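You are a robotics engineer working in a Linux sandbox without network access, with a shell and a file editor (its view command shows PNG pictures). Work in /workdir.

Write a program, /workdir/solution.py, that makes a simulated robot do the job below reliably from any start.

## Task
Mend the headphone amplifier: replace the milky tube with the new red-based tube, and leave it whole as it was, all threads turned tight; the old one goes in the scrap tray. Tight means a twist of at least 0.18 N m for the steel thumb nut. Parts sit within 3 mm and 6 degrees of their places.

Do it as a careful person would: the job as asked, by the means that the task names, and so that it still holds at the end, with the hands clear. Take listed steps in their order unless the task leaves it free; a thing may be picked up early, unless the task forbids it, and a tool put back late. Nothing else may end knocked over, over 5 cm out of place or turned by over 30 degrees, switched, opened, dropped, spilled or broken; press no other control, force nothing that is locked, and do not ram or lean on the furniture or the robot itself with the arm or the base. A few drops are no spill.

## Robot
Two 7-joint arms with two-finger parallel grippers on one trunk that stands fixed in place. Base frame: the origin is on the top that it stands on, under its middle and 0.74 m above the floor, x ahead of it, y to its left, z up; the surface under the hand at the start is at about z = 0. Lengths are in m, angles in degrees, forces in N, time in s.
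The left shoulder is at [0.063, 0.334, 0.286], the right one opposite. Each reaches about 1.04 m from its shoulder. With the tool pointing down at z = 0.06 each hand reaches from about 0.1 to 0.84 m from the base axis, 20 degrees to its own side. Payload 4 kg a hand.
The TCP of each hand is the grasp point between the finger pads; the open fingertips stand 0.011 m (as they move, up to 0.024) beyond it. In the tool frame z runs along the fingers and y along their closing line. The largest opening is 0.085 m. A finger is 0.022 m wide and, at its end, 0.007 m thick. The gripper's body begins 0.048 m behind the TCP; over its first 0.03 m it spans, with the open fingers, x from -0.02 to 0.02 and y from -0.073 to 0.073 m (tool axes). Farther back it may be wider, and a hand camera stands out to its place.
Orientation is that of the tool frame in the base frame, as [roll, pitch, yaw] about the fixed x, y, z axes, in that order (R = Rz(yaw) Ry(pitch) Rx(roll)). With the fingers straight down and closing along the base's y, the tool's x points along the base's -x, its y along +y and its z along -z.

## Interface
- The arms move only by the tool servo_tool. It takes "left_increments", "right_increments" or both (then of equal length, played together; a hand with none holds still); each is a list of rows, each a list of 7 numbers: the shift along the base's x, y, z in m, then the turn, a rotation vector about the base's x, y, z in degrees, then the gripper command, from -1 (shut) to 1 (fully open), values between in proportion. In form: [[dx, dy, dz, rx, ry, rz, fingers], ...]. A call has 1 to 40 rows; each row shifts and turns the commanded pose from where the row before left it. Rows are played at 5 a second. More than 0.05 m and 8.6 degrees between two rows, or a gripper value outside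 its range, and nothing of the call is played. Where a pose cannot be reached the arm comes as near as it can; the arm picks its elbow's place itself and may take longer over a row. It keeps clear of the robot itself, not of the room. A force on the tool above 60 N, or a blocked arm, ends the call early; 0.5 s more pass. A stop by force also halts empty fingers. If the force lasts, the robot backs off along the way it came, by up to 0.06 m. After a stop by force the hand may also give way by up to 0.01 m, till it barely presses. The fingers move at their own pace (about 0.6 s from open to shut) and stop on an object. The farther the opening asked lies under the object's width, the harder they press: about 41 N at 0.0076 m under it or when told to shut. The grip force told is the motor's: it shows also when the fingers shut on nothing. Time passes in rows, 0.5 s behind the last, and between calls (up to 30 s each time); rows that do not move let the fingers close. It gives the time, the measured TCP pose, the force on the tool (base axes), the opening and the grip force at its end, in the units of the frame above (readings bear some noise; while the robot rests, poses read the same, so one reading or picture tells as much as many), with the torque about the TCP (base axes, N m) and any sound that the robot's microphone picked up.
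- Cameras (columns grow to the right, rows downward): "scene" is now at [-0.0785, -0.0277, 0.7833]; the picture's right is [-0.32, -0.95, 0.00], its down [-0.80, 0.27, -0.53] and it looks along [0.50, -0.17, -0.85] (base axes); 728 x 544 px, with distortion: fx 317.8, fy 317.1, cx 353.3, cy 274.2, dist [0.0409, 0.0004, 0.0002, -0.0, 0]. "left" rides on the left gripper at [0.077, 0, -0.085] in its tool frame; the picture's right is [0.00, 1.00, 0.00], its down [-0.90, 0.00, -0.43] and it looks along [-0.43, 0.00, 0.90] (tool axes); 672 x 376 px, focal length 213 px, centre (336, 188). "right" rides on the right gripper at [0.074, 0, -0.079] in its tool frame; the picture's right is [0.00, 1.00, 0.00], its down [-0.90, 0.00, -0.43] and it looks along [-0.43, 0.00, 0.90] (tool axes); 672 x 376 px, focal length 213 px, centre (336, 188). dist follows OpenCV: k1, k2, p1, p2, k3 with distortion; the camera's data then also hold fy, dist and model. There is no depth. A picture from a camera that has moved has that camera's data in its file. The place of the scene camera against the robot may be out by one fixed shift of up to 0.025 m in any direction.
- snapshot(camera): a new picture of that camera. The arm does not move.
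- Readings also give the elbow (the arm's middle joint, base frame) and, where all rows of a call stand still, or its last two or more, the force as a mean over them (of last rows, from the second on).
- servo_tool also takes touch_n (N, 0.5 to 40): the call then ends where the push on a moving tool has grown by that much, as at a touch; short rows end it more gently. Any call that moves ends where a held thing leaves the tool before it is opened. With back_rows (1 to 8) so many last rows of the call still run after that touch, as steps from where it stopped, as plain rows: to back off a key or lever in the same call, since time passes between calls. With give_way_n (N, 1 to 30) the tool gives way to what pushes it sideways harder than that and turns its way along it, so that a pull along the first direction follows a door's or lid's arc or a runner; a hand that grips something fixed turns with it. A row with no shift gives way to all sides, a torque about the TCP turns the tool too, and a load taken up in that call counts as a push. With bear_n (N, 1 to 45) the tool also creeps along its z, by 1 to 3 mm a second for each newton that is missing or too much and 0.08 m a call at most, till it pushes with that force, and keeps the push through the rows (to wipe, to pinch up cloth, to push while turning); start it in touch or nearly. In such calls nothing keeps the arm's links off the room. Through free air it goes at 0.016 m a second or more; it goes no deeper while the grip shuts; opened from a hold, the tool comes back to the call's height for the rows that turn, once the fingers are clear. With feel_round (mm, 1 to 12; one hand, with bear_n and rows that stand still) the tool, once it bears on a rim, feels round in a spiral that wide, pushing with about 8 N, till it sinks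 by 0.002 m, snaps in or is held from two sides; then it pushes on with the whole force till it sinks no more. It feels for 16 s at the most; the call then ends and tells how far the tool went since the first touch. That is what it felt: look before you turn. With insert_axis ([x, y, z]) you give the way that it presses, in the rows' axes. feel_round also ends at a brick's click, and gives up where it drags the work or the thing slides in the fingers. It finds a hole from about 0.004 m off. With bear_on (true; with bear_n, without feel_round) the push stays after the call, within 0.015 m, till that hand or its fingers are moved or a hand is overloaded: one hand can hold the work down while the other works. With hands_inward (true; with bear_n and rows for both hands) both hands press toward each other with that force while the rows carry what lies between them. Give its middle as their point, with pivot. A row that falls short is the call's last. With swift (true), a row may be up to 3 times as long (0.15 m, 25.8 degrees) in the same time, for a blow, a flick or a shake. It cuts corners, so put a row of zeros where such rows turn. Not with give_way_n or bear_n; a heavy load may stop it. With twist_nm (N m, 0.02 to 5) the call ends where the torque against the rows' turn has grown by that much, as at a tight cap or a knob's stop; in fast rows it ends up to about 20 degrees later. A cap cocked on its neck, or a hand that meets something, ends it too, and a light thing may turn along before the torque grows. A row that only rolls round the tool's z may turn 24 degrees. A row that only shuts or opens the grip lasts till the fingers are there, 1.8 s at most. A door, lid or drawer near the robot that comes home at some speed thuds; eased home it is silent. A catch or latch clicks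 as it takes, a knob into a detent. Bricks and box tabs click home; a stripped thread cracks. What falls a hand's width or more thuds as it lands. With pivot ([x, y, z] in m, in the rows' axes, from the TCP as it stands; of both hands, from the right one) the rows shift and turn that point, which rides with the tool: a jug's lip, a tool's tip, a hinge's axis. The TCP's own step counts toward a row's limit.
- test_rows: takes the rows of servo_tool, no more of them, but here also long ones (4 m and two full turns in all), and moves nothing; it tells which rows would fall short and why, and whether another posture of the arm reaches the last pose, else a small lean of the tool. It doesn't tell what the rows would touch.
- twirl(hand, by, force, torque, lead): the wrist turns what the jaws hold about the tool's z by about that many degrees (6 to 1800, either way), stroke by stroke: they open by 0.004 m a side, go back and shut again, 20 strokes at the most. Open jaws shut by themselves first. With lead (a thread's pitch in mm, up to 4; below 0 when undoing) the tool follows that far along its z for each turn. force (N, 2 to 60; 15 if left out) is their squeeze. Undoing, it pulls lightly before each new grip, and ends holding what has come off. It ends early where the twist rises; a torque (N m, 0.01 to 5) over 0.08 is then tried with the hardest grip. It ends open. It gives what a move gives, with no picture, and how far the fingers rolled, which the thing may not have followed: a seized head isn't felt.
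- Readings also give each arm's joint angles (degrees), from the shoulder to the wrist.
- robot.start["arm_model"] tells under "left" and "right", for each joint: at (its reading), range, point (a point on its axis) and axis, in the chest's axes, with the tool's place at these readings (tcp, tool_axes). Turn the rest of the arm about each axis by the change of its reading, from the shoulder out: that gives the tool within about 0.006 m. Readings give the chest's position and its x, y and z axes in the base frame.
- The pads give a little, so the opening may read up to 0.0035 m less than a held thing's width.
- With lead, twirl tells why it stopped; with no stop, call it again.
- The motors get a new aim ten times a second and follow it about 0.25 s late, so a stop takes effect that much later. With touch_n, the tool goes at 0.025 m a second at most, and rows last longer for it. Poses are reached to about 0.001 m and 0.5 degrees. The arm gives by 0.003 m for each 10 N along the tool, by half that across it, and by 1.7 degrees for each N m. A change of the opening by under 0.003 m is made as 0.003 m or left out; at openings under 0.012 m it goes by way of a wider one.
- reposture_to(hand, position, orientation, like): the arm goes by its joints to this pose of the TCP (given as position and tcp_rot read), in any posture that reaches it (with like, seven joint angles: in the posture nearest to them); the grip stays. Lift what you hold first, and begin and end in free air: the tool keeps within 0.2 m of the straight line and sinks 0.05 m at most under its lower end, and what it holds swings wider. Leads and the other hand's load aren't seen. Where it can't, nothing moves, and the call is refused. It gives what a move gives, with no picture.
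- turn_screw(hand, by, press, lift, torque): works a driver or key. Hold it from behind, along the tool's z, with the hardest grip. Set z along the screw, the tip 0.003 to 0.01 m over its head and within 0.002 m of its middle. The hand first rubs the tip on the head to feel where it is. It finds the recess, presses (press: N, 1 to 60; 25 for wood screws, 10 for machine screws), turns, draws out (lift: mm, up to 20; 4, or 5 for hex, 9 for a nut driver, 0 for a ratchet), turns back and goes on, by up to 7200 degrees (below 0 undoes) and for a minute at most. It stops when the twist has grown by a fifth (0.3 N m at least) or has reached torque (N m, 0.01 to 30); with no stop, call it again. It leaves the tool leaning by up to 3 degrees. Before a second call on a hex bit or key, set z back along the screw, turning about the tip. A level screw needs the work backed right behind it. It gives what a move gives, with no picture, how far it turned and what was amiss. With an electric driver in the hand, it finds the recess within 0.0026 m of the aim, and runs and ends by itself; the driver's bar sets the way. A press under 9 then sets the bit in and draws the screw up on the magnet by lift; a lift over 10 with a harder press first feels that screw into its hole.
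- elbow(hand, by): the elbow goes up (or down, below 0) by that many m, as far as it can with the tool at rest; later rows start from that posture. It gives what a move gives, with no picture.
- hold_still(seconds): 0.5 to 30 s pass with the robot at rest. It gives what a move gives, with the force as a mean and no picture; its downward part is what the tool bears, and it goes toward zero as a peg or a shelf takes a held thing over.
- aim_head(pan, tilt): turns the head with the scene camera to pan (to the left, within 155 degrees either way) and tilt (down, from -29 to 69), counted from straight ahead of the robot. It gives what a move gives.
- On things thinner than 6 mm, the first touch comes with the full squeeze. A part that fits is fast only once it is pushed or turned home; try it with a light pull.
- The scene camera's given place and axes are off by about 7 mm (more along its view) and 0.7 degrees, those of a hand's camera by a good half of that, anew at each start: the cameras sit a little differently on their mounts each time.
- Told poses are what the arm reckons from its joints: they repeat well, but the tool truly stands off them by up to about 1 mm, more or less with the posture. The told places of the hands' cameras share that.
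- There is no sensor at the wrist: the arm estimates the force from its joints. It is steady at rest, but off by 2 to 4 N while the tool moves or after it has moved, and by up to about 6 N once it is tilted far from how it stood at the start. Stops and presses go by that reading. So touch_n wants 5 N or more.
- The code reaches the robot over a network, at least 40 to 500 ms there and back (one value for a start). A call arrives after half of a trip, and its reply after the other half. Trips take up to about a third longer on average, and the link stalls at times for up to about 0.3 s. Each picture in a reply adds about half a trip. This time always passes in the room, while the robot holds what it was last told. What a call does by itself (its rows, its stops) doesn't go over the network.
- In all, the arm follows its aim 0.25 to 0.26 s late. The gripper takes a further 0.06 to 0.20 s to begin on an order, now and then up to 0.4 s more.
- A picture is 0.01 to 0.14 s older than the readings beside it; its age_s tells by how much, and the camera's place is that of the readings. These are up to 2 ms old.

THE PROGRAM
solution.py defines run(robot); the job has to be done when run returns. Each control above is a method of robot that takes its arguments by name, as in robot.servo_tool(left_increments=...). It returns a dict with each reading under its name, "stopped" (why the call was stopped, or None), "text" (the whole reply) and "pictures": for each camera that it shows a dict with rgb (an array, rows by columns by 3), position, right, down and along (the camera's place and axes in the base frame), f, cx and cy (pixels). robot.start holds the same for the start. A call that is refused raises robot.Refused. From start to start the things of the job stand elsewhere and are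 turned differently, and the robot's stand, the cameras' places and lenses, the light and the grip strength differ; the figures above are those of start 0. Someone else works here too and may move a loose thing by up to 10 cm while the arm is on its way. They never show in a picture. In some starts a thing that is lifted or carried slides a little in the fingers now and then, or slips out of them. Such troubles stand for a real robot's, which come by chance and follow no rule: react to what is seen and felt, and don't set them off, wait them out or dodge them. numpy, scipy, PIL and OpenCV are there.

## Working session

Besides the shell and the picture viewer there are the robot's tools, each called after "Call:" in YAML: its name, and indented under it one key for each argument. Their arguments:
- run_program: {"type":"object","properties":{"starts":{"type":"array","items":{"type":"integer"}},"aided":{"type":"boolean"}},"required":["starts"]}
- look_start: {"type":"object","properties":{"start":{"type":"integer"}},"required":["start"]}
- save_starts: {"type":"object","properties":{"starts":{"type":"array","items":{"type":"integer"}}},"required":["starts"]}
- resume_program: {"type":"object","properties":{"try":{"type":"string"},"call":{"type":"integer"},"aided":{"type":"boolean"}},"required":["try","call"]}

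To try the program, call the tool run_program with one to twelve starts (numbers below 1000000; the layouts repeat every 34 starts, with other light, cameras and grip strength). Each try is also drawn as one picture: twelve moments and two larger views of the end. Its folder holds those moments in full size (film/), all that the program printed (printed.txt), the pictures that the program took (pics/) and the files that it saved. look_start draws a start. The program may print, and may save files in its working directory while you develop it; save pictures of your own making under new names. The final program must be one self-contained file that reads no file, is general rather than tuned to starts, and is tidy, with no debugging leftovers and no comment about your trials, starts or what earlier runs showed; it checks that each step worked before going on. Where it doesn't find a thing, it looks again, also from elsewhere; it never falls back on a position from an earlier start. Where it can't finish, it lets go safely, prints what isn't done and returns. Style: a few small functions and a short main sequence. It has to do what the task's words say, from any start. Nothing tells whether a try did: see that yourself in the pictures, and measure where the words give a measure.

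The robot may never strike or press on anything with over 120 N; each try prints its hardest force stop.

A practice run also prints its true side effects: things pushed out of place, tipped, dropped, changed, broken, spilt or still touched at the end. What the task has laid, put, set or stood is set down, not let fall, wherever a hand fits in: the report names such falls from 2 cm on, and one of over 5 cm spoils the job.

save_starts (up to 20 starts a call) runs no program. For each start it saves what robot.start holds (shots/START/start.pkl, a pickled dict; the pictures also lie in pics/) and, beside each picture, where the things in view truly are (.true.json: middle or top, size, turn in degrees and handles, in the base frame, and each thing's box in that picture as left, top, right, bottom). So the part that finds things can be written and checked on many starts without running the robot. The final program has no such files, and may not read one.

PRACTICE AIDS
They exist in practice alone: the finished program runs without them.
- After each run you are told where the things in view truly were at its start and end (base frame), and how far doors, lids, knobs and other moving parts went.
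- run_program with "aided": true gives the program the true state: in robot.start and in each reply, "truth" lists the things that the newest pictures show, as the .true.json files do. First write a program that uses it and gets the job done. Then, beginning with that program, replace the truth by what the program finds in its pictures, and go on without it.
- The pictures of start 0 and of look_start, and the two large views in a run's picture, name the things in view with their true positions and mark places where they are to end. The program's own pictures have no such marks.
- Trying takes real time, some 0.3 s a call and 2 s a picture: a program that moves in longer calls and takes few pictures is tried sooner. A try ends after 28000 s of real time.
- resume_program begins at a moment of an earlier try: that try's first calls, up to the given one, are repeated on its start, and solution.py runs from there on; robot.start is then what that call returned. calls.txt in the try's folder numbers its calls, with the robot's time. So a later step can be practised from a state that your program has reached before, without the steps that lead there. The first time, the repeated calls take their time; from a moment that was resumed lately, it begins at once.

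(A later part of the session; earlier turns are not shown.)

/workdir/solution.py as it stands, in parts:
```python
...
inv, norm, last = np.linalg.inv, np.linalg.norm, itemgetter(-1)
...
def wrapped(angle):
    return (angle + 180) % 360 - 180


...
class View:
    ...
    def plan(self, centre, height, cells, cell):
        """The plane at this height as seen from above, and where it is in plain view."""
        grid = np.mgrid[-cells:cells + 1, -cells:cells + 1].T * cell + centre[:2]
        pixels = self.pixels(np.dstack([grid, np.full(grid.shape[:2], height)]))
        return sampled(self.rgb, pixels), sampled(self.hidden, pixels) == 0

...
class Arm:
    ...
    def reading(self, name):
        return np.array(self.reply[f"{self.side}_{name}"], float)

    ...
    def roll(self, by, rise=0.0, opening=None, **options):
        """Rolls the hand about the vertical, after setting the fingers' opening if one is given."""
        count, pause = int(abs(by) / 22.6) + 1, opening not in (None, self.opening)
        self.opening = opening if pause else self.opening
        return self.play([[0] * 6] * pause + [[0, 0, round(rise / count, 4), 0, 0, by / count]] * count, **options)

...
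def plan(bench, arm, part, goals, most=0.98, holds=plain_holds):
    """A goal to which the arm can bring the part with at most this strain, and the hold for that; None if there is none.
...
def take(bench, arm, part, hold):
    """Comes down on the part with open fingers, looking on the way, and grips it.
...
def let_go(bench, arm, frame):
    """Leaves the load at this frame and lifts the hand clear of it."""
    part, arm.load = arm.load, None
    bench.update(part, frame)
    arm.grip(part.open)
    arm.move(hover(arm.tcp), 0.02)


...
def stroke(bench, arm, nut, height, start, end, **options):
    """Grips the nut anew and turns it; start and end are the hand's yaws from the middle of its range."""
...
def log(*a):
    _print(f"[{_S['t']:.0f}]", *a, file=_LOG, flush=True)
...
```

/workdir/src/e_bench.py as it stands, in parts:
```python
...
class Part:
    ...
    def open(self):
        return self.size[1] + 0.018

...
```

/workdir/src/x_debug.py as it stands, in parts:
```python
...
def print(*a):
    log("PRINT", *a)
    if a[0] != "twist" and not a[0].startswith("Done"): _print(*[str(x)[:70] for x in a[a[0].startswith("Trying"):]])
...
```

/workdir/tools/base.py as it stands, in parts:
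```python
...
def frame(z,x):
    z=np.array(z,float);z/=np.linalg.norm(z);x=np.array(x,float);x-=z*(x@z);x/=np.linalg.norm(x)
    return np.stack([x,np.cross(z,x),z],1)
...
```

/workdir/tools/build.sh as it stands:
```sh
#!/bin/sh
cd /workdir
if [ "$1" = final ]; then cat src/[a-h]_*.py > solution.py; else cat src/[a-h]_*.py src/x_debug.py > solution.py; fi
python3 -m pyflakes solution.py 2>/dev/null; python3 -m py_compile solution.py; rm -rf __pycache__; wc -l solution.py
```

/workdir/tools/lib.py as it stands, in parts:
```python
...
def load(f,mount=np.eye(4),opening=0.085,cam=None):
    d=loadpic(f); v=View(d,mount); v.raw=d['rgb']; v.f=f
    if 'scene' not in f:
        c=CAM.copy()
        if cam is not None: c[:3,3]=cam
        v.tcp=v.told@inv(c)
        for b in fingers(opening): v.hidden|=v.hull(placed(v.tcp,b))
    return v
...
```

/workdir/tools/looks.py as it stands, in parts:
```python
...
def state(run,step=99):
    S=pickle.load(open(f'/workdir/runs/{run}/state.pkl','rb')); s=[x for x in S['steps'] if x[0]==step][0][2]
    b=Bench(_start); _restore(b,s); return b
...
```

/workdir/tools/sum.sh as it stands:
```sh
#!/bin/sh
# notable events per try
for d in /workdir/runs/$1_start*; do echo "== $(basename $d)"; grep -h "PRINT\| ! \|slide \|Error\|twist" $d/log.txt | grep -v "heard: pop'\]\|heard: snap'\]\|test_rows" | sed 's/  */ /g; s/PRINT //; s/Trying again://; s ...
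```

Call:
run_program:
  starts: [42,45,52,53,54,55,56,57,58,59,60,61]
  aided: true

```text
start 42: the program ran to its end; ended at 1045 s after 579 calls; force stops 0; side effects: none; picture: runs/049_start42/film.png
truly, at the start (base frame, m): tube shield middle [0.366, -0.129, 0.097], turned 135.0 degrees; tube cage middle [0.366, -0.129, 0.105], turned 135.0 degrees; output tube middle [0.395, -0.159, 0.096], turned 135.0 degrees; output tube middle [0.336, -0.1, 0.096], turned 135.0 degrees; red-based tube middle [0.3, 0.051, 0.018], turned -2.0 degrees; steel thumb nut middle [0.416, -0.18, 0.158], turned 135.0 degrees; steel thumb nut middle [0.315, -0.078, 0.158], turned 135.0 degrees; scrap top [0.525, -0.278, 0.014], turned 135.0 degrees; headphone amplifier middle [0.343, -0.152, 0.085], turned 135.0 degrees; blue tape carton middle [0.279, -0.583, 0.009], turned 132.0 degrees; scrap tray middle [0.525, -0.278, 0.023], turned 135.0 degrees; red tape carton middle [0.389, -0.7, 0.009], turned 139.0 degrees
truly, at the end (base frame, m): tube cage middle [0.367, -0.129, 0.105], turned 135.0 degrees; red-based tube middle [0.367, -0.129, 0.096], turned 86.0 degrees; steel thumb nut middle [0.418, -0.18, 0.158], turned -82.0 degrees; steel thumb nut middle [0.316, -0.078, 0.158], turned 99.0 degrees; milky tube middle [0.53, -0.273, 0.028], turned -160.0 degrees; scrap top [0.526, -0.278, 0.014], turned 135.0 degrees; blue tape carton middle [0.279, -0.583, 0.009], turned 132.0 degrees; red tape carton middle [0.389, -0.7, 0.009], turned 139.0 degrees
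end 18 cpu 57

start 45: the program ran to its end; ended at 989 s after 580 calls; force stops 0; side effects: none; picture: runs/049_start45/film.png
truly, at the start (base frame, m): tube shield middle [0.183, -0.1, 0.097], turned -90.0 degrees; tube cage middle [0.183, -0.1, 0.105], turned -90.0 degrees; red-based tube middle [0.216, -0.37, 0.024], turned -70.0 degrees; steel thumb nut middle [0.183, -0.028, 0.158], turned -90.0 degrees; steel thumb nut middle [0.183, -0.172, 0.158], turned -90.0 degrees; scrap top [0.175, 0.118, 0.014], turned -90.0 degrees; amp leaflet middle [0.53, -0.491, 0.133], turned -92.0 degrees; headphone amplifier middle [0.215, -0.1, 0.085], turned -90.0 degrees; black project board middle [0.26, -0.1, 0.011], turned -90.0 degrees; blue tape carton middle [0.565, 0.16, 0.009], turned -93.0 degrees
truly, at the end (base frame, m): tube shield middle [0.176, -0.096, 0.097], turned -93.0 degrees; tube cage middle [0.177, -0.095, 0.105], turned -93.0 degrees; steel thumb nut middle [0.18, -0.023, 0.158], turned -96.0 degrees; steel thumb nut middle [0.174, -0.167, 0.158], turned 77.0 degrees; milky tube middle [0.171, 0.111, 0.028], turned 134.0 degrees; scrap top [0.175, 0.119, 0.014], turned -90.0 degrees; yellow band t-shirt middle [0.273, -0.665, 0.035], its own corners (two of the hem, then the upper outer ends) [[0.193, -0.659, 0.002], [0.272, -0.639, 0.001], [0.291, -0.763, 0.001], [0.213, -0.592, 0.003]], the middle of its top edge [0.366, -0.717, 0.002], 18% lying open; blue patch plug middle [0.02, 0.607, 0.006], turned 0.0 degrees; small brown tray middle [0.098, -0.768, 0.009], turned -90.0 degrees; orange patch lead middle [0.07, 0.563, 0.003]; blue patch plug middle [-0.02, 0.607, 0.006], turned 0.0 degrees; blue patch lead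 middle [0.0, 0.507, 0.003]; orange patch plug middle [0.05, 0.463, 0.006], turned 0.0 degrees; orange cloth middle [0.31, 0.534, 0.018], its own corners [[0.297, 0.542, 0.001], [0.24, 0.448, 0.002], [0.333, 0.529, 0.003], [0.354, 0.663, -0.001]], 29% lying open; white patch lead middle [-0.07, 0.562, 0.003]; white patch plug middle [-0.05, 0.463, 0.006], turned 0.0 degrees
end 18 cpu 62

start 52: the program ran to its end; ended at 1133 s after 640 calls; force stops 0; side effects: none; picture: runs/049_start52/film.png
truly, at the start (base frame, m): tube shield middle [0.183, -0.1, 0.097], turned -90.0 degrees; tube cage middle [0.183, -0.1, 0.105], turned -90.0 degrees; output tube middle [0.183, -0.058, 0.096], turned -90.0 degrees; steel thumb nut middle [0.183, -0.028, 0.158], turned -90.0 degrees; steel thumb nut middle [0.183, -0.172, 0.158], turned -90.0 degrees; scrap top [0.175, 0.118, 0.014], turned -90.0 degrees; headphone amplifier middle [0.215, -0.1, 0.085], turned -90.0 degrees; black project board middle [0.26, -0.1, 0.011], turned -90.0 degrees; amp leaflet middle [0.519, -0.566, 0.133], turned -91.0 degrees; blue tape carton middle [0.565, 0.16, 0.009], turned -93.0 degrees
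truly, at the end (base frame, m): tube shield middle [0.183, -0.102, 0.097], turned -89.0 degrees; tube cage middle [0.183, -0.101, 0.105], turned -90.0 degrees; output tube middle [0.183, -0.059, 0.096], turned -90.0 degrees; steel thumb nut middle [0.182, -0.029, 0.158], turned -97.0 degrees; steel thumb nut middle [0.183, -0.173, 0.158], turned 56.0 degrees; milky tube middle [0.164, 0.118, 0.028], turned -27.0 degrees; scrap top [0.176, 0.117, 0.014], turned -90.0 degrees; yellow band t-shirt middle [0.273, -0.665, 0.035], its own corners (two of the hem, then the upper outer ends) [[0.193, -0.659, 0.002], [0.272, -0.639, 0.001], [0.291, -0.763, 0.001], [0.213, -0.592, 0.003]], the middle of its top edge [0.366, -0.717, 0.002], 18% lying open; small brown tray middle [0.098, -0.768, 0.009], turned -90.0 degrees; blue patch plug middle [0.02, 0.607, 0.006], turned 0.0 degrees; orange patch lead middle [0.07, 0.563, 0.003]; blue patch plug middle [-0.02, 0.607, 0.006], turned 0.0 degrees; blue patch lead middle [0.0, 0.507, 0.003]; orange patch plug middle [0.05, 0.463, 0.006], turned 0.0 degrees; orange cloth middle [0.31, 0.534, 0.018], its own corners [[0.297, 0.542, 0.001], [0.24, 0.448, 0.002], [0.333, 0.529, 0.003], [0.354, 0.663, -0.001]], 29% lying open; white patch lead middle [-0.07, 0.562, 0.003]
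end 18 cpu 97

start 53: the program ran to its end; ended at 1093 s after 546 calls; force stops 0; side effects: none; picture: runs/049_start53/film.png
truly, at the start (base frame, m): tube shield middle [0.366, -0.129, 0.097], turned 135.0 degrees; tube cage middle [0.366, -0.129, 0.105], turned 135.0 degrees; output tube middle [0.395, -0.159, 0.096], turned 135.0 degrees; output tube middle [0.336, -0.1, 0.096], turned 135.0 degrees; red-based tube middle [0.303, 0.068, 0.014], turned 12.0 degrees; steel thumb nut middle [0.417, -0.18, 0.158], turned 135.0 degrees; steel thumb nut middle [0.315, -0.078, 0.158], turned 135.0 degrees; scrap top [0.525, -0.278, 0.014], turned 135.0 degrees; blue tape carton middle [0.279, -0.583, 0.009], turned 132.0 degrees; headphone amplifier middle [0.343, -0.152, 0.085], turned 135.0 degrees; scrap tray middle [0.525, -0.278, 0.023], turned 135.0 degrees; red tape carton middle [0.389, -0.7, 0.009], turned 139.0 degrees; black project board middle [0.311, -0.184, 0.011], turned 135.0 degrees
truly, at the end (base frame, m): tube cage middle [0.365, -0.131, 0.105], turned 135.0 degrees; red-based tube middle [0.365, -0.131, 0.096], turned 105.0 degrees; steel thumb nut middle [0.416, -0.182, 0.158], turned -66.0 degrees; steel thumb nut middle [0.314, -0.08, 0.158], turned 132.0 degrees; milky tube middle [0.523, -0.272, 0.028], turned -136.0 degrees; scrap top [0.525, -0.278, 0.014], turned 135.0 degrees; blue tape carton middle [0.279, -0.583, 0.009], turned 132.0 degrees; red tape carton middle [0.389, -0.7, 0.009], turned 139.0 degrees
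end 18 cpu 36

start 54: the program ran to its end; ended at 1060 s after 576 calls; force stops 0; side effects: none; picture: runs/049_start54/film.png
truly, at the start (base frame, m): tube shield middle [0.366, -0.129, 0.097], turned 135.0 degrees; tube cage middle [0.366, -0.129, 0.105], turned 135.0 degrees; output tube middle [0.395, -0.159, 0.096], turned 135.0 degrees; output tube middle [0.336, -0.1, 0.096], turned 135.0 degrees; red-based tube middle [0.24, 0.038, 0.024], turned 144.0 degrees; steel thumb nut middle [0.417, -0.18, 0.158], turned 135.0 degrees; steel thumb nut middle [0.315, -0.078, 0.158], turned 135.0 degrees; scrap top [0.525, -0.278, 0.014], turned 135.0 degrees; headphone amplifier middle [0.343, -0.152, 0.085], turned 135.0 degrees; black project board middle [0.311, -0.184, 0.011], turned 135.0 degrees; scrap tray middle [0.525, -0.278, 0.023], turned 135.0 degrees
truly, at the end (base frame, m): tube cage middle [0.365, -0.132, 0.105], turned 133.0 degrees; output tube middle [0.393, -0.163, 0.096], turned 133.0 degrees; red-based tube middle [0.365, -0.133, 0.096], turned 174.0 degrees; steel thumb nut middle [0.414, -0.185, 0.158], turned -153.0 degrees; steel thumb nut middle [0.315, -0.081, 0.158], turned -84.0 degrees; milky tube middle [0.525, -0.283, 0.028], turned -95.0 degrees; scrap top [0.525, -0.278, 0.014], turned 135.0 degrees; blue tape carton middle [0.279, -0.583, 0.009], turned 132.0 degrees; red tape carton middle [0.389, -0.7, 0.009], turned 139.0 degrees
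end 18 cpu 33

start 55: the program ran to its end; ended at 1214 s after 555 calls; force stops 0; side effects: none; picture: runs/049_start55/film.png
truly, at the start (base frame, m): tube shield middle [0.233, 0.25, 0.097], turned -90.0 degrees; tube cage middle [0.233, 0.25, 0.105], turned -90.0 degrees; output tube middle [0.233, 0.292, 0.096], turned -90.0 degrees; output tube middle [0.233, 0.208, 0.096], turned -90.0 degrees; red-based tube middle [0.14, 0.017, 0.014], turned 91.0 degrees; steel thumb nut middle [0.233, 0.322, 0.158], turned -90.0 degrees; steel thumb nut middle [0.233, 0.178, 0.158], turned -90.0 degrees; scrap top [0.225, 0.468, 0.014], turned -90.0 degrees; amp leaflet middle [0.578, -0.111, 0.133], turned -86.0 degrees; headphone amplifier middle [0.265, 0.25, 0.085], turned -90.0 degrees; black project board middle [0.31, 0.25, 0.011], turned -90.0 degrees; scrap tray middle [0.225, 0.468, 0.023], turned -90.0 degrees; yellow band t-shirt middle [0.323, -0.315, 0.035], its own corners (two of the hem, then the upper outer ends) [[0.243, -0.309, 0.002], [0.322, -0.289, 0.001], [0.341, -0.413, 0.001], [0.263, -0.242, 0.003]], the middle of its top edge [0.416, -0.367, 0.002], 18% lying open
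truly, at the end (base frame, m): tube shield middle [0.232, 0.249, 0.097], turned -89.0 degrees; retainer bar middle [0.233, 0.249, 0.142], turned -89.0 degrees; tube cage middle [0.233, 0.25, 0.105], turned -89.0 degrees; output tube middle [0.233, 0.207, 0.096], turned -89.0 degrees; steel thumb nut middle [0.231, 0.321, 0.158], turned -96.0 degrees; steel thumb nut middle [0.234, 0.177, 0.158], turned 70.0 degrees; milky tube middle [0.232, 0.47, 0.028], turned -156.0 degrees; scrap top [0.225, 0.469, 0.014], turned -90.0 degrees; orange patch plug middle [0.14, 0.813, 0.006], turned 0.0 degrees; orange patch plug middle [0.1, 0.813, 0.006], turned 0.0 degrees; white patch plug middle [0.0, 0.813, 0.006], turned 0.0 degrees; scrap tray middle [0.225, 0.469, 0.023], turned -90.0 degrees; blue patch lead middle [0.05, 0.857, 0.003]; purple patch lead middle [0.19, 0.858, 0.003]; white patch plug middle [-0.04, 0.813, 0.006], turned 0.0 degrees; small brown tray middle [0.148, -0.418, 0.009], turned -90.0 degrees
end 18 cpu 39

start 56: the program ran to its end; ended at 1066 s after 546 calls; force stops 0; side effects: none; picture: runs/049_start56/film.png
truly, at the start (base frame, m): tube shield middle [0.183, -0.1, 0.097], turned -90.0 degrees; tube cage middle [0.183, -0.1, 0.105], turned -90.0 degrees; red-based tube middle [0.081, -0.186, 0.014], turned 83.0 degrees; steel thumb nut middle [0.183, -0.028, 0.158], turned -90.0 degrees; steel thumb nut middle [0.183, -0.172, 0.158], turned -90.0 degrees; scrap top [0.175, 0.118, 0.014], turned -90.0 degrees; amp leaflet middle [0.529, -0.43, 0.133], turned -95.0 degrees; headphone amplifier middle [0.215, -0.1, 0.085], turned -90.0 degrees; blue tape carton middle [0.565, 0.16, 0.009], turned -93.0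 degrees; black project board middle [0.26, -0.1, 0.011], turned -90.0 degrees; yellow band t-shirt middle [0.273, -0.665, 0.035], its own corners (two of the hem, then the upper outer ends) [[0.193, -0.659, 0.002], [0.272, -0.639, 0.001], [0.291, -0.763, 0.001], [0.213, -0.592, 0.003]], the middle of its top edge [0.366, -0.717, 0.002], 18% lying open
truly, at the end (base frame, m): tube shield middle [0.18, -0.097, 0.097], turned -90.0 degrees; tube cage middle [0.181, -0.098, 0.105], turned -90.0 degrees; steel thumb nut middle [0.181, -0.026, 0.158], turned -93.0 degrees; steel thumb nut middle [0.181, -0.17, 0.158], turned 80.0 degrees; milky tube middle [0.174, 0.102, 0.028], turned 144.0 degrees; scrap top [0.175, 0.118, 0.014], turned -90.0 degrees; yellow band t-shirt middle [0.273, -0.665, 0.035], its own corners (two of the hem, then the upper outer ends) [[0.193, -0.659, 0.002], [0.272, -0.639, 0.001], [0.291, -0.763, 0.001], [0.213, -0.592, 0.003]], the middle of its top edge [0.366, -0.717, 0.002], 18% lying open; blue patch plug middle [0.02, 0.607, 0.006], turned 0.0 degrees; small brown tray middle [0.098, -0.768, 0.009], turned -90.0 degrees; orange patch lead middle [0.07, 0.563, 0.003]; blue patch plug middle [-0.02, 0.607, 0.006], turned 0.0 degrees; blue patch lead middle [0.0, 0.507, 0.003]; orange patch plug middle [0.05, 0.463, 0.006], turned 0.0 degrees; orange cloth middle [0.31, 0.534, 0.018], its own corners [[0.297, 0.542, 0.001], [0.24, 0.448, 0.002], [0.333, 0.529, 0.003], [0.354, 0.663, -0.001]], 29% lying open; white patch lead middle [-0.07, 0.562, 0.003]; white patch plug middle [-0.05, 0.463, 0.006], turned 0.0 degrees
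end 18 cpu 62

start 57: the program ran to its end; ended at 1003 s after 552 calls; force stops 0; side effects: none; picture: runs/049_start57/film.png
truly, at the start (base frame, m): tube shield middle [0.183, -0.1, 0.097], turned -90.0 degrees; tube cage middle [0.183, -0.1, 0.105], turned -90.0 degrees; red-based tube middle [0.234, -0.263, 0.024], turned 13.0 degrees; steel thumb nut middle [0.183, -0.028, 0.158], turned -90.0 degrees; steel thumb nut middle [0.183, -0.172, 0.158], turned -90.0 degrees; scrap top [0.175, 0.118, 0.014], turned -90.0 degrees; headphone amplifier middle [0.215, -0.1, 0.085], turned -90.0 degrees; blue tape carton middle [0.565, 0.16, 0.009], turned -93.0 degrees; black project board middle [0.26, -0.1, 0.011], turned -90.0 degrees
truly, at the end (base frame, m): tube shield middle [0.183, -0.098, 0.097], turned -91.0 degrees; tube cage middle [0.183, -0.097, 0.105], turned -91.0 degrees; steel thumb nut middle [0.184, -0.025, 0.158], turned -93.0 degrees; steel thumb nut middle [0.181, -0.169, 0.158], turned 81.0 degrees; milky tube middle [0.177, 0.107, 0.028], turned 147.0 degrees; scrap top [0.176, 0.118, 0.014], turned -90.0 degrees; yellow band t-shirt middle [0.273, -0.665, 0.035], its own corners (two of the hem, then the upper outer ends) [[0.193, -0.659, 0.002], [0.272, -0.639, 0.001], [0.291, -0.763, 0.001], [0.213, -0.592, 0.003]], the middle of its top edge [0.366, -0.717, 0.002], 18% lying open; small brown tray middle [0.098, -0.768, 0.009], turned -90.0 degrees; blue patch plug middle [0.02, 0.607, 0.006], turned 0.0 degrees; orange patch lead middle [0.07, 0.563, 0.003]; blue patch plug middle [-0.02, 0.607, 0.006], turned 0.0 degrees; blue patch lead middle [0.0, 0.507, 0.003]; orange patch plug middle [0.05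, 0.463, 0.006], turned 0.0 degrees; orange cloth middle [0.31, 0.534, 0.018], its own corners [[0.297, 0.542, 0.001], [0.24, 0.448, 0.002], [0.333, 0.529, 0.003], [0.354, 0.663, -0.001]], 29% lying open; white patch lead middle [-0.07, 0.562, 0.003]; white patch plug middle [-0.05, 0.463, 0.006], turned 0.0 degrees
end 18 cpu 36

start 58: the program ran to its end; ended at 1096 s after 557 calls; force stops 0; side effects: none; picture: runs/049_start58/film.png
truly, at the start (base frame, m): tube shield middle [0.183, -0.1, 0.097], turned -90.0 degrees; tube cage middle [0.183, -0.1, 0.105], turned -90.0 degrees; output tube middle [0.183, -0.058, 0.096], turned -90.0 degrees; red-based tube middle [0.141, -0.248, 0.024], turned -157.0 degrees; steel thumb nut middle [0.183, -0.028, 0.158], turned -90.0 degrees; steel thumb nut middle [0.183, -0.172, 0.158], turned -90.0 degrees; scrap top [0.175, 0.118, 0.014], turned -90.0 degrees; amp leaflet middle [0.509, -0.506, 0.133], turned -90.0 degrees; blue tape carton middle [0.565, 0.16, 0.009], turned -93.0 degrees; headphone amplifier middle [0.215, -0.1, 0.085], turned -90.0 degrees
truly, at the end (base frame, m): tube shield middle [0.188, -0.1, 0.097], turned -84.0 degrees; tube cage middle [0.189, -0.1, 0.105], turned -90.0 degrees; output tube middle [0.187, -0.058, 0.096], turned -90.0 degrees; output tube middle [0.188, -0.142, 0.096], turned -90.0 degrees; steel thumb nut middle [0.187, -0.028, 0.158], turned -122.0 degrees; steel thumb nut middle [0.188, -0.172, 0.158], turned 77.0 degrees; milky tube middle [0.173, 0.113, 0.028], turned -13.0 degrees; scrap top [0.176, 0.118, 0.014], turned -90.0 degrees; yellow band t-shirt middle [0.273, -0.665, 0.035], its own corners (two of the hem, then the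 upper outer ends) [[0.193, -0.659, 0.002], [0.272, -0.639, 0.001], [0.291, -0.763, 0.001], [0.213, -0.592, 0.003]], the middle of its top edge [0.366, -0.717, 0.002], 18% lying open; blue patch plug middle [0.02, 0.607, 0.006], turned 0.0 degrees; small brown tray middle [0.098, -0.768, 0.009], turned -90.0 degrees; orange patch lead middle [0.07, 0.563, 0.003]; blue patch plug middle [-0.02, 0.607, 0.006], turned 0.0 degrees; blue patch lead middle [0.0, 0.507, 0.003]; orange patch plug middle [0.05, 0.463, 0.006], turned 0.0 degrees; orange cloth middle [0.31, 0.534, 0.018], its own corners [[0.297, 0.542, 0.001], [0.24, 0.448, 0.002], [0.333, 0.529, 0.003], [0.354, 0.663, -0.001]], 29% lying open
end 18 cpu 80

start 59: the program ran to its end; ended at 1052 s after 538 calls; force stops 0; side effects: none; picture: runs/049_start59/film.png
truly, at the start (base frame, m): tube shield middle [0.366, -0.129, 0.097], turned 135.0 degrees; tube cage middle [0.366, -0.129, 0.105], turned 135.0 degrees; output tube middle [0.395, -0.159, 0.096], turned 135.0 degrees; output tube middle [0.336, -0.1, 0.096], turned 135.0 degrees; red-based tube middle [0.309, 0.055, 0.014], turned -173.0 degrees; steel thumb nut middle [0.416, -0.18, 0.158], turned 135.0 degrees; steel thumb nut middle [0.315, -0.078, 0.158], turned 135.0 degrees; scrap top [0.525, -0.278, 0.014], turned 135.0 degrees; scrap tray middle [0.525, -0.278, 0.023], turned 135.0 degrees; headphone amplifier middle [0.343, -0.152, 0.085], turned 135.0 degrees; blue tape carton middle [0.279, -0.583, 0.009], turned 132.0 degrees; red tape carton middle [0.389, -0.7, 0.009], turned 139.0 degrees
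truly, at the end (base frame, m): tube cage middle [0.364, -0.129, 0.105], turned 135.0 degrees; red-based tube middle [0.364, -0.129, 0.096], turned -69.0 degrees; steel thumb nut middle [0.415, -0.179, 0.158], turned -60.0 degrees; steel thumb nut middle [0.313, -0.078, 0.158], turned -68.0 degrees; milky tube middle [0.519, -0.271, 0.028], turned -6.0 degrees; scrap top [0.525, -0.278, 0.014], turned 135.0 degrees; blue tape carton middle [0.279, -0.583, 0.009], turned 132.0 degrees; red tape carton middle [0.389, -0.7, 0.009], turned 139.0 degrees
end 18 cpu 59

start 60: the program ran to its end; ended at 1058 s after 559 calls; force stops 0; side effects: none; picture: runs/049_start60/film.png
truly, at the start (base frame, m): tube shield middle [0.183, -0.1, 0.097], turned -90.0 degrees; tube cage middle [0.183, -0.1, 0.105], turned -90.0 degrees; red-based tube middle [0.173, -0.459, 0.014], turned 95.0 degrees; steel thumb nut middle [0.183, -0.028, 0.158], turned -90.0 degrees; steel thumb nut middle [0.183, -0.172, 0.158], turned -90.0 degrees; scrap top [0.175, 0.118, 0.014], turned -90.0 degrees; amp leaflet middle [0.527, -0.574, 0.133], turned -92.0 degrees; yellow band t-shirt middle [0.273, -0.665, 0.035], its own corners (two of the hem, then the upper outer ends) [[0.193, -0.659, 0.002], [0.272, -0.639, 0.001], [0.291, -0.763, 0.001], [0.213, -0.592, 0.003]], the middle of its top edge [0.366, -0.717, 0.002], 18% lying open
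truly, at the end (base frame, m): tube shield middle [0.183, -0.098, 0.097], turned -91.0 degrees; tube cage middle [0.183, -0.097, 0.105], turned -91.0 degrees; steel thumb nut middle [0.184, -0.025, 0.158], turned -73.0 degrees; steel thumb nut middle [0.182, -0.169, 0.158], turned 80.0 degrees; milky tube middle [0.165, 0.118, 0.028], turned -27.0 degrees; scrap top [0.175, 0.118, 0.014], turned -90.0 degrees; yellow band t-shirt middle [0.273, -0.665, 0.035], its own corners (two of the hem, then the upper outer ends) [[0.193, -0.659, 0.002], [0.272, -0.639, 0.001], [0.291, -0.763, 0.001], [0.213, -0.592, 0.003]], the middle of its top edge [0.366, -0.717, 0.002], 18% lying open; small brown tray middle [0.098, -0.768, 0.009], turned -90.0 degrees; blue patch plug middle [0.02, 0.607, 0.006], turned 0.0 degrees; orange patch lead middle [0.07, 0.563, 0.003]; blue patch plug middle [-0.02, 0.607, 0.006], turned 0.0 degrees; blue patch lead middle [0.0, 0.507, 0.003]; orange patch plug middle [0.05, 0.463, 0.006], turned 0.0 degrees; orange cloth middle [0.31, 0.534, 0.018], its own corners [[0.297, 0.542, 0.001], [0.24, 0.448, 0.002], [0.333, 0.529, 0.003], [0.354, 0.663, -0.001]], 29% lying open; white patch lead middle [-0.07, 0.562, 0.003]; white patch plug middle [-0.05, 0.463, 0.006], turned 0.0 degrees
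the left thumb nut is not where it was
end 18 cpu 88

start 61: the program ran to its end; ended at 1067 s after 591 calls; force stops 0; side effects: none; picture: runs/049_start61/film.png
truly, at the start (base frame, m): tube shield middle [0.183, -0.1, 0.097], turned -90.0 degrees; tube cage middle [0.183, -0.1, 0.105], turned -90.0 degrees; output tube middle [0.183, -0.058, 0.096], turned -90.0 degrees; red-based tube middle [0.092, -0.202, 0.014], turned -178.0 degrees; steel thumb nut middle [0.183, -0.028, 0.158], turned -90.0 degrees; steel thumb nut middle [0.183, -0.172, 0.158], turned -90.0 degrees; scrap top [0.175, 0.118, 0.014], turned -90.0 degrees; amp leaflet middle [0.519, -0.486, 0.133], turned -89.0 degrees; headphone amplifier middle [0.215, -0.1, 0.085], turned -90.0 degrees; blue tape carton middle [0.565, 0.16, 0.009], turned -93.0 degrees
truly, at the end (base frame, m): tube shield middle [0.183, -0.099, 0.097], turned -91.0 degrees; tube cage middle [0.184, -0.098, 0.105], turned -92.0 degrees; output tube middle [0.184, -0.056, 0.096], turned -91.0 degrees; steel thumb nut middle [0.185, -0.026, 0.158], turned -131.0 degrees; steel thumb nut middle [0.182, -0.17, 0.158], turned -177.0 degrees; milky tube middle [0.156, 0.112, 0.028], turned -29.0 degrees; scrap top [0.176, 0.118, 0.014], turned -90.0 degrees; yellow band t-shirt middle [0.273, -0.665, 0.035], its own corners (two of the hem, then the upper outer ends) [[0.193, -0.659, 0.002], [0.272, -0.639, 0.001], [0.291, -0.763, 0.001], [0.213, -0.592, 0.003]], the middle of its top edge [0.366, -0.717, 0.002], 18% lying open; small brown tray middle [0.098, -0.768, 0.009], turned -90.0 degrees; blue patch plug middle [0.02, 0.607, 0.006], turned 0.0 degrees; orange patch lead middle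 [0.07, 0.563, 0.003]; blue patch plug middle [-0.02, 0.607, 0.006], turned 0.0 degrees; blue patch lead middle [0.0, 0.507, 0.003]; orange patch plug middle [0.05, 0.463, 0.006], turned 0.0 degrees; orange cloth middle [0.31, 0.534, 0.018], its own corners [[0.297, 0.542, 0.001], [0.24, 0.448, 0.002], [0.333, 0.529, 0.003], [0.354, 0.663, -0.001]], 29% lying open; white patch lead middle [-0.07, 0.562, 0.003]
end 18 cpu 72
```

```bash
cd /workdir && tools/sum.sh 049 150 16; cat runs/049_start42/printed.txt | tail -20 | cut -c1-400; ls runs/049_start42
```

```text
== 049_start42
t-0.04,0.01 t-0.07,0.03 t0.09,0.29 t0.09,0.27 t-0.07,-0.01 t-0.07,0.01 t-0.05,0.06 t0.02,0.24 t0.06,0.12 t0.11,0.21 t0.17,0.32 [1035] Done: the new tube is in, both thumb nuts are tight and the milky tube lies in the scrap tray.

== 049_start45
[103] slide servo_tool new tube [-2. 2. 1.] tilt 91 z 0.023
[134] slide servo_tool new tube [-2. -2. -2.] tilt 3 z 0.236
[400] slide servo_tool right thumb nut [ 3. 2. -0.] tilt 1 z 0.195
[406] slide servo_tool right thumb nut [-0. -3. -6.] tilt 0 z 0.203
[521] slide servo_tool milky tube [ 1. -2. -4.] tilt 46 z 0.048
t0.01,0.06 t0.03,0.06 t0.19,0.32 t0.26,0.43 t0.00,0.05 t0.04,0.08 t0.23,0.41 [969] slide servo_tool right thumb nut [-3. 1. 1.] tilt 0 z 0.157
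[975] slide servo_tool right thumb nut [-3. 4. 1.] tilt 0 z 0.157
t0.24,0.35 [978] Done: the new tube is in, both thumb nuts are tight and the milky tube lies in the scrap tray.

== 049_start52
[668] ! servo_tool ['the left tool went since the first touch: [0.003, -0.0005, -0.0098]', 'stopped in row 2 (left hand): it sank and bears again, or 
t-0.08,0.04 t-0.06,0.09 t-0.03,0.07 t-0.09,-0.03 t-0.04,0.04 t-0.10,-0.04 t0.26,0.43 t0.14,0.31 [942] slide servo_tool right thumb nut [ 1. 1. -3.] tilt 0 z 0.202
[956] slide servo_tool right thumb nut [ 1. 1. -3.] tilt 0 z 0.167
t-0.08,0.11 t-0.10,0.00 t-0.03,0.08 t-0.07,0.07 t-0.05,0.06 t-0.09,-0.04 t0.18,0.34 t0.12,0.36 [1123] Done: the new tube is in, both thumb nuts are tight and the milky tube lies in the scrap tray.

== 049_start53
[428] slide servo_tool cage [-1. 1. -6.] tilt 0 z 0.241
[630] ! servo_tool ['the right tool went since the first touch: [0.0022, -0.0015, -0.0099]', 'stopped in row 2 (right hand): it sank and bears again, 
[690] slide servo_tool cage [ 0. 0. -5.] tilt 0 z 0.24
t-0.09,-0.04 t-0.12,-0.04 t0.18,0.33 t0.07,0.21 t-0.03,0.04 t-0.08,-0.01 t0.12,0.29 t0.15,0.27 [1083] Done: the new tube is in, both thumb nuts are tight and the milky tube lies in the scrap tray.

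== 049_start54
t-0.03,0.04 t-0.04,0.01 t-0.12,-0.06 t0.16,0.28 t0.07,0.16 [869] slide servo_tool left thumb nut [-0. -3. 2.] tilt 0 z 0.157
[871] slide servo_tool left thumb nut [-3. -5. 2.] tilt 0 z 0.157
t0.20,0.39 [878] slide servo_tool left thumb nut [ 2. -3. 1.] tilt 0 z 0.157
t0.13,0.21 t-0.09,-0.04 t-0.08,0.00 t0.16,0.27 t0.09,0.31 [1051] Done: the new tube is in, both thumb nuts are tight and the milky tube lies in the scrap tray.

== 049_start55
[77] slide servo_tool new tube [-3. -2. 1.] tilt 92 z 0.038
[86] slide servo_tool new tube [-1. -0. -3.] tilt 1 z 0.236
t-0.05,0.03 t-0.05,0.01 t0.20,0.28 t0.15,0.31 t-0.01,0.05 t-0.04,0.05 t0.18,0.35 t0.10,0.22 [1202] Done: the new tube is in, both thumb nuts are tight and the milky tube lies in the scrap tray.

== 049_start56
t-0.11,-0.04 t-0.07,-0.01 t0.19,0.29 t0.09,0.17 t-0.08,-0.01 t-0.09,-0.06 t0.12,0.26 [1049] slide servo_tool right thumb nut [-2. 2. 1.] tilt 0 z 0.157
t0.09,0.20 [1055] Done: the new tube is in, both thumb nuts are tight and the milky tube lies in the scrap tray.

== 049_start57
t0.03,0.09 t0.03,0.12 t0.23,0.39 t0.26,0.40 t0.01,0.11 t0.01,0.10 t0.03,0.11 t0.03,0.13 t0.05,0.12 t0.23,0.41 [986] slide servo_tool right thumb nut [-3. 2. 1.] tilt 0 z 0.157
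t0.31,0.48 [992] Done: the new tube is in, both thumb nuts are tight and the milky tube lies in the scrap tray.

== 049_start58
t-0.08,-0.04 t-0.11,-0.06 t0.08,0.26 t-0.02,0.15 [964] slide servo_tool right thumb nut [ 3. -0. -0.] tilt 0 z 0.163
t-0.15,-0.08 t-0.16,-0.07 t0.05,0.20 t-0.02,0.10 [1084] Done: the new tube is in, both thumb nuts are tight and the milky tube lies in the scrap tray.

== 049_start59
[641] ! servo_tool ['the right tool went since the first touch: [0.0014, -0.0009, -0.01]', 'stopped in row 2 (right hand): it sank and bears again, or
t-0.11,-0.03 t-0.17,-0.09 t0.14,0.30 [862] slide servo_tool left thumb nut [ 0. -4. -1.] tilt 0 z 0.159
t0.09,0.19 t-0.14,-0.05 t-0.10,-0.07 t0.07,0.22 t0.07,0.17 [1041] Done: the new tube is in, both thumb nuts are tight and the milky tube lies in the scrap tray.

== 049_start60
[112] slide servo_tool new tube [ 3. -0. 0.] tilt 92 z 0.039
[122] slide servo_tool new tube [-3. 0. -1.] tilt 91 z 0.241
[321] slide servo_tool left thumb nut [ 0. 1. -4.] tilt 0 z 0.107
[719]  the left thumb nut is not where it was
t-0.01,0.06 t0.04,0.10 t0.24,0.42 t0.21,0.40 t-0.01,0.06 t-0.00,0.05 t0.26,0.39 t0.23,0.30 [1047] Done: the new tube is in, both thumb nuts are tight and the milky tube lies in the scrap tray.

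== 049_start61
t0.12,0.18 t0.02,0.09 t0.28,0.42 t0.12,0.17 t0.24,0.43 t0.24,0.42 t0.06,0.16 t0.08,0.16 t0.05,0.16 t0.25,0.46 t0.23,0.38 [1055] Done: the new tube is in, both thumb nuts are tight and the milky tube lies in the scrap tray.

end 18 cpu 57
calls.txt
film
film.png
log.txt
pics
printed.txt
solution.py
state.pkl
```

```bash
cd /workdir && python3 - <<'E'
import pickle
S=pickle.load(open('runs/049_start58/state.pkl','rb'))
for t in S['looks'][-1]['truth']: print(str(t)[:260])
E
grep -n "twist\|STEP 1[5-8]" runs/049_start58/log.txt; tail -75 runs/049_start58/calls.txt | cut -c1-200
```

```text
{'name': 'tube shield', 'centre': [0.187, -0.099, 0.097], 'size': [0.038, 0.038, 0.076], 'yaw': -84.0, 'tilt': 0, 'foot_top_z': [0.059, 0.135]}
{'name': 'tube cage', 'centre': [0.188, -0.1, 0.105], 'size': [0.178, 0.056, 0.092], 'yaw': -90.0, 'tilt': 0, 'foot_top_z': [0.059, 0.151]}
{'name': 'output tube', 'centre': [0.187, -0.057, 0.096], 'size': [0.029, 0.029, 0.071], 'yaw': -90.0, 'tilt': 0, 'foot_top_z': [0.06, 0.131]}
{'name': 'red-based tube', 'centre': [0.187, -0.099, 0.096], 'size': [0.029, 0.029, 0.071], 'yaw': 37.0, 'tilt': 0, 'foot_top_z': [0.06, 0.131]}
{'name': 'steel thumb nut', 'centre': [0.187, -0.027, 0.158], 'size': [0.026, 0.026, 0.015], 'yaw': -122.0, 'tilt': 0, 'foot_top_z': [0.151, 0.166]}
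{'name': 'steel thumb nut', 'centre': [0.186, -0.171, 0.164], 'size': [0.026, 0.026, 0.015], 'yaw': -117.0, 'tilt': 0, 'foot_top_z': [0.156, 0.171]}
{'name': 'milky tube', 'centre': [0.173, 0.113, 0.028], 'size': [0.029, 0.029, 0.071], 'yaw': -13.0, 'tilt': 92, 'foot_top_z': [0.011, 0.045]}
{'name': 'scrap', 'top': [0.176, 0.117, 0.014], 'size': [0.124, 0.094], 'yaw': -90.0}
{'name': 'headphone amplifier', 'centre': [0.219, -0.099, 0.085], 'size': [0.22, 0.15, 0.149], 'yaw': -90.0, 'tilt': 0, 'foot_top_z': [0.01, 0.159]}
{'name': 'black project board', 'centre': [0.261, -0.101, 0.011], 'size': [0.58, 0.27, 0.022], 'yaw': -90.0, 'tilt': 0, 'foot_top_z': [0.0, 0.022]}
{'name': 'scrap tray', 'centre': [0.176, 0.117, 0.023], 'size': [0.13, 0.1, 0.025], 'yaw': -90.0, 'tilt': 0, 'foot_top_z': [0.01, 0.035]}
{'name': 'yellow band t-shirt', 'centre': [0.273, -0.665, 0.035], 'corners': [[0.295, -0.575, 0.012], [0.164, -0.596, 0.003], [0.283, -0.778, 0.01], [0.381, -0.724, 0.004]], 'top_z': 0.129, 'own_corners': [[0.193, -0.659, 0.002], [0.272, -0.639, 0.001], [0.291
{'name': 'small brown tray', 'centre': [0.098, -0.768, 0.009], 'size': [0.076, 0.076, 0.018], 'yaw': -90.0, 'tilt': 0, 'foot_top_z': [0.0, 0.018]}
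152:[724] STEP 15 transfer left thumb nut
168:[776] STEP 16 tighten left thumb nut
169:[794]    twist mean -0.08 top -0.04
170:[810]    twist mean -0.11 top -0.06
171:[896]    twist mean 0.08 top 0.26
172:[909]    twist mean -0.02 top 0.15
174:[913] STEP 17 transfer right thumb nut
186:[952] STEP 18 tighten right thumb nut
188:[969]    twist mean -0.15 top -0.08
189:[986]    twist mean -0.16 top -0.07
190:[1066]    twist mean 0.05 top 0.20
191:[1082]    twist mean -0.02 top 0.10
483 952.4 s servo_tool
484 952.7 s snapshot
485 956.9 s servo_tool
486 958.2 s servo_tool
487 961.6 s servo_tool
488 962.7 s servo_tool
489 963.6 s servo_tool
490 964.5 s servo_tool
491 965.4 s servo_tool
492 966.3 s servo_tool
493 967.3 s servo_tool
494 968.2 s servo_tool
495 969.1 s servo_tool
496 974.5 s servo_tool
497 978.0 s servo_tool
498 979.2 s servo_tool
499 980.1 s servo_tool
500 981.0 s servo_tool
501 982.0 s servo_tool
502 982.9 s servo_tool
503 983.9 s servo_tool
504 984.8 s servo_tool
505 985.7 s servo_tool
506 990.2 s servo_tool
507 991.1 s servo_tool
508 995.2 s servo_tool
509 998.9 s servo_tool
510 1003.1 s servo_tool
511 1006.6 s servo_tool
512 1010.4 s servo_tool
513 1013.7 s servo_tool
514 1014.7 s servo_tool
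515 1018.2 s servo_tool
516 1021.9 s servo_tool
517 1022.9 s servo_tool
518 1026.9 s servo_tool
519 1030.3 s servo_tool
520 1031.3 s servo_tool
521 1034.8 s servo_tool
522 1038.9 s servo_tool
523 1039.8 s servo_tool
524 1043.4 s servo_tool
525 1046.9 s servo_tool
526 1050.2 s servo_tool
527 1053.5 s servo_tool
528 1054.5 s servo_tool
529 1055.4 s servo_tool
530 1056.3 s servo_tool
531 1058.6 s servo_tool
532 1059.8 s servo_tool
533 1060.7 s servo_tool
534 1061.6 s servo_tool
535 1062.6 s servo_tool
536 1063.5 s servo_tool
537 1064.4 s servo_tool
538 1065.5 s servo_tool
539 1066.4 s servo_tool
540 1069.3 s servo_tool
541 1070.4 s servo_tool
542 1071.3 s servo_tool
543 1072.3 s servo_tool
544 1073.9 s servo_tool
545 1075.0 s servo_tool
546 1075.9 s servo_tool
547 1076.8 s servo_tool
548 1077.8 s servo_tool
549 1078.7 s servo_tool
550 1079.7 s servo_tool
551 1080.6 s servo_tool
552 1081.5 s servo_tool
553 1082.8 s servo_tool
554 1084.2 s servo_tool
555 1086.3 s elbow
556 1088.5 s servo_tool
557 1096.4 s reposture_to
```

```bash
cd /workdir && cp -r src old/src_049 && cat > /tmp/probe.py <<'E'


def _nut_yaw(arm, nut):
    ts = [t for t in arm.reply.get("truth", []) if t["name"] == "steel thumb nut"]
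    return min(ts, key=lambda t: norm((t["centre"] - nut.frame[:3, 3])[:2]))["yaw"] if ts else None
def probe(bench, nut, label):
    arm = bench.arm
    goal, hold = plan(bench, arm, nut, on_the_mat)
    take(bench, arm, nut, hold)
    stroke(bench, arm, nut, 0, -60, -59.9)
    out = []; y0 = _nut_yaw(arm, nut)
    for k in range(45):
        arm.roll(3, opening=0.0)
        out.append(f"{wrapped(_nut_yaw(arm, nut) - y0):.0f}:{arm.reading('ft_torque')[2]:.2f}")
    log("PROBE", label, nut.name, "grip", arm.reading("finger_force"), " ".join(out))
    let_go(bench, arm, nut.frame)
_mend = mend
_fnt = find_new_tube
def find_new_tube(bench, views):
    _fnt(bench, views)
    for nut in bench.nuts: probe(bench, nut, "factory")
def mend(bench):
    _mend(bench)
    for nut in bench.nuts: probe(bench, nut, "mine")
E
tools/build.sh && cat /tmp/probe.py >> solution.py
```

```text
1356 solution.py
```

Call:
run_program:
  starts: [58,53]
  aided: true

```text
start 58: the program ran to its end; ended at 1344 s after 814 calls; force stops 0; side effects: none; picture: runs/050_start58/film.png
truly, at the start (base frame, m): tube shield middle [0.183, -0.1, 0.097], turned -90.0 degrees; tube cage middle [0.183, -0.1, 0.105], turned -90.0 degrees; output tube middle [0.183, -0.058, 0.096], turned -90.0 degrees; red-based tube middle [0.141, -0.248, 0.024], turned -157.0 degrees; steel thumb nut middle [0.183, -0.028, 0.158], turned -90.0 degrees; steel thumb nut middle [0.183, -0.172, 0.158], turned -90.0 degrees; scrap top [0.175, 0.118, 0.014], turned -90.0 degrees; amp leaflet middle [0.509, -0.506, 0.133], turned -90.0 degrees; blue tape carton middle [0.565, 0.16, 0.009], turned -93.0 degrees; headphone amplifier middle [0.215, -0.1, 0.085], turned -90.0 degrees
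truly, at the end (base frame, m): tube shield middle [0.183, -0.1, 0.097], turned -77.0 degrees; tube cage middle [0.183, -0.099, 0.105], turned -91.0 degrees; output tube middle [0.184, -0.057, 0.096], turned -90.0 degrees; output tube middle [0.183, -0.141, 0.096], turned -90.0 degrees; steel thumb nut middle [0.184, -0.027, 0.158], turned 24.0 degrees; steel thumb nut middle [0.183, -0.171, 0.158], turned -36.0 degrees; milky tube middle [0.161, 0.115, 0.028], turned -29.0 degrees; scrap top [0.175, 0.118, 0.014], turned -90.0 degrees; yellow band t-shirt middle [0.273, -0.665, 0.035], its own corners (two of the hem, then the upper outer ends) [[0.193, -0.659, 0.002], [0.272, -0.639, 0.001], [0.291, -0.763, 0.001], [0.213, -0.592, 0.003]], the middle of its top edge [0.366, -0.717, 0.002], 18% lying open; blue patch plug middle [0.02, 0.607, 0.006], turned 0.0 degrees; small brown tray middle [0.098, -0.768, 0.009], turned -90.0 degrees; orange patch lead middle [0.07, 0.563, 0.003]; blue patch plug middle [-0.02, 0.607, 0.006], turned 0.0 degrees; blue patch lead middle [0.0, 0.507, 0.003]; orange patch plug middle [0.05, 0.463, 0.006], turned 0.0 degrees; orange cloth middle [0.31, 0.534, 0.018], its own corners [[0.297, 0.542, 0.001], [0.24, 0.448, 0.002], [0.333, 0.529, 0.003], [0.354, 0.663, -0.001]], 29% lying open
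the cage is not where it was
end 18 cpu 65

start 53: the program ran to its end; ended at 1407 s after 800 calls; force stops 0; side effects: none; picture: runs/050_start53/film.png
truly, at the start (base frame, m): tube shield middle [0.366, -0.129, 0.097], turned 135.0 degrees; tube cage middle [0.366, -0.129, 0.105], turned 135.0 degrees; output tube middle [0.395, -0.159, 0.096], turned 135.0 degrees; output tube middle [0.336, -0.1, 0.096], turned 135.0 degrees; red-based tube middle [0.303, 0.068, 0.014], turned 12.0 degrees; steel thumb nut middle [0.417, -0.18, 0.158], turned 135.0 degrees; steel thumb nut middle [0.315, -0.078, 0.158], turned 135.0 degrees; scrap top [0.525, -0.278, 0.014], turned 135.0 degrees; blue tape carton middle [0.279, -0.583, 0.009], turned 132.0 degrees; headphone amplifier middle [0.343, -0.152, 0.085], turned 135.0 degrees; scrap tray middle [0.525, -0.278, 0.023], turned 135.0 degrees; red tape carton middle [0.389, -0.7, 0.009], turned 139.0 degrees; black project board middle [0.311, -0.184, 0.011], turned 135.0 degrees
truly, at the end (base frame, m): tube cage middle [0.365, -0.132, 0.105], turned 134.0 degrees; red-based tube middle [0.365, -0.132, 0.096], turned -73.0 degrees; steel thumb nut middle [0.416, -0.183, 0.159], turned 20.0 degrees; steel thumb nut middle [0.315, -0.08, 0.159], turned -19.0 degrees; milky tube middle [0.527, -0.283, 0.028], turned -158.0 degrees; scrap top [0.525, -0.278, 0.014], turned 135.0 degrees; blue tape carton middle [0.279, -0.583, 0.009], turned 132.0 degrees; red tape carton middle [0.389, -0.7, 0.009], turned 139.0 degrees
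the cage slipped out of the fingers
the cage slipped out of the fingers
end 18 cpu 51
```

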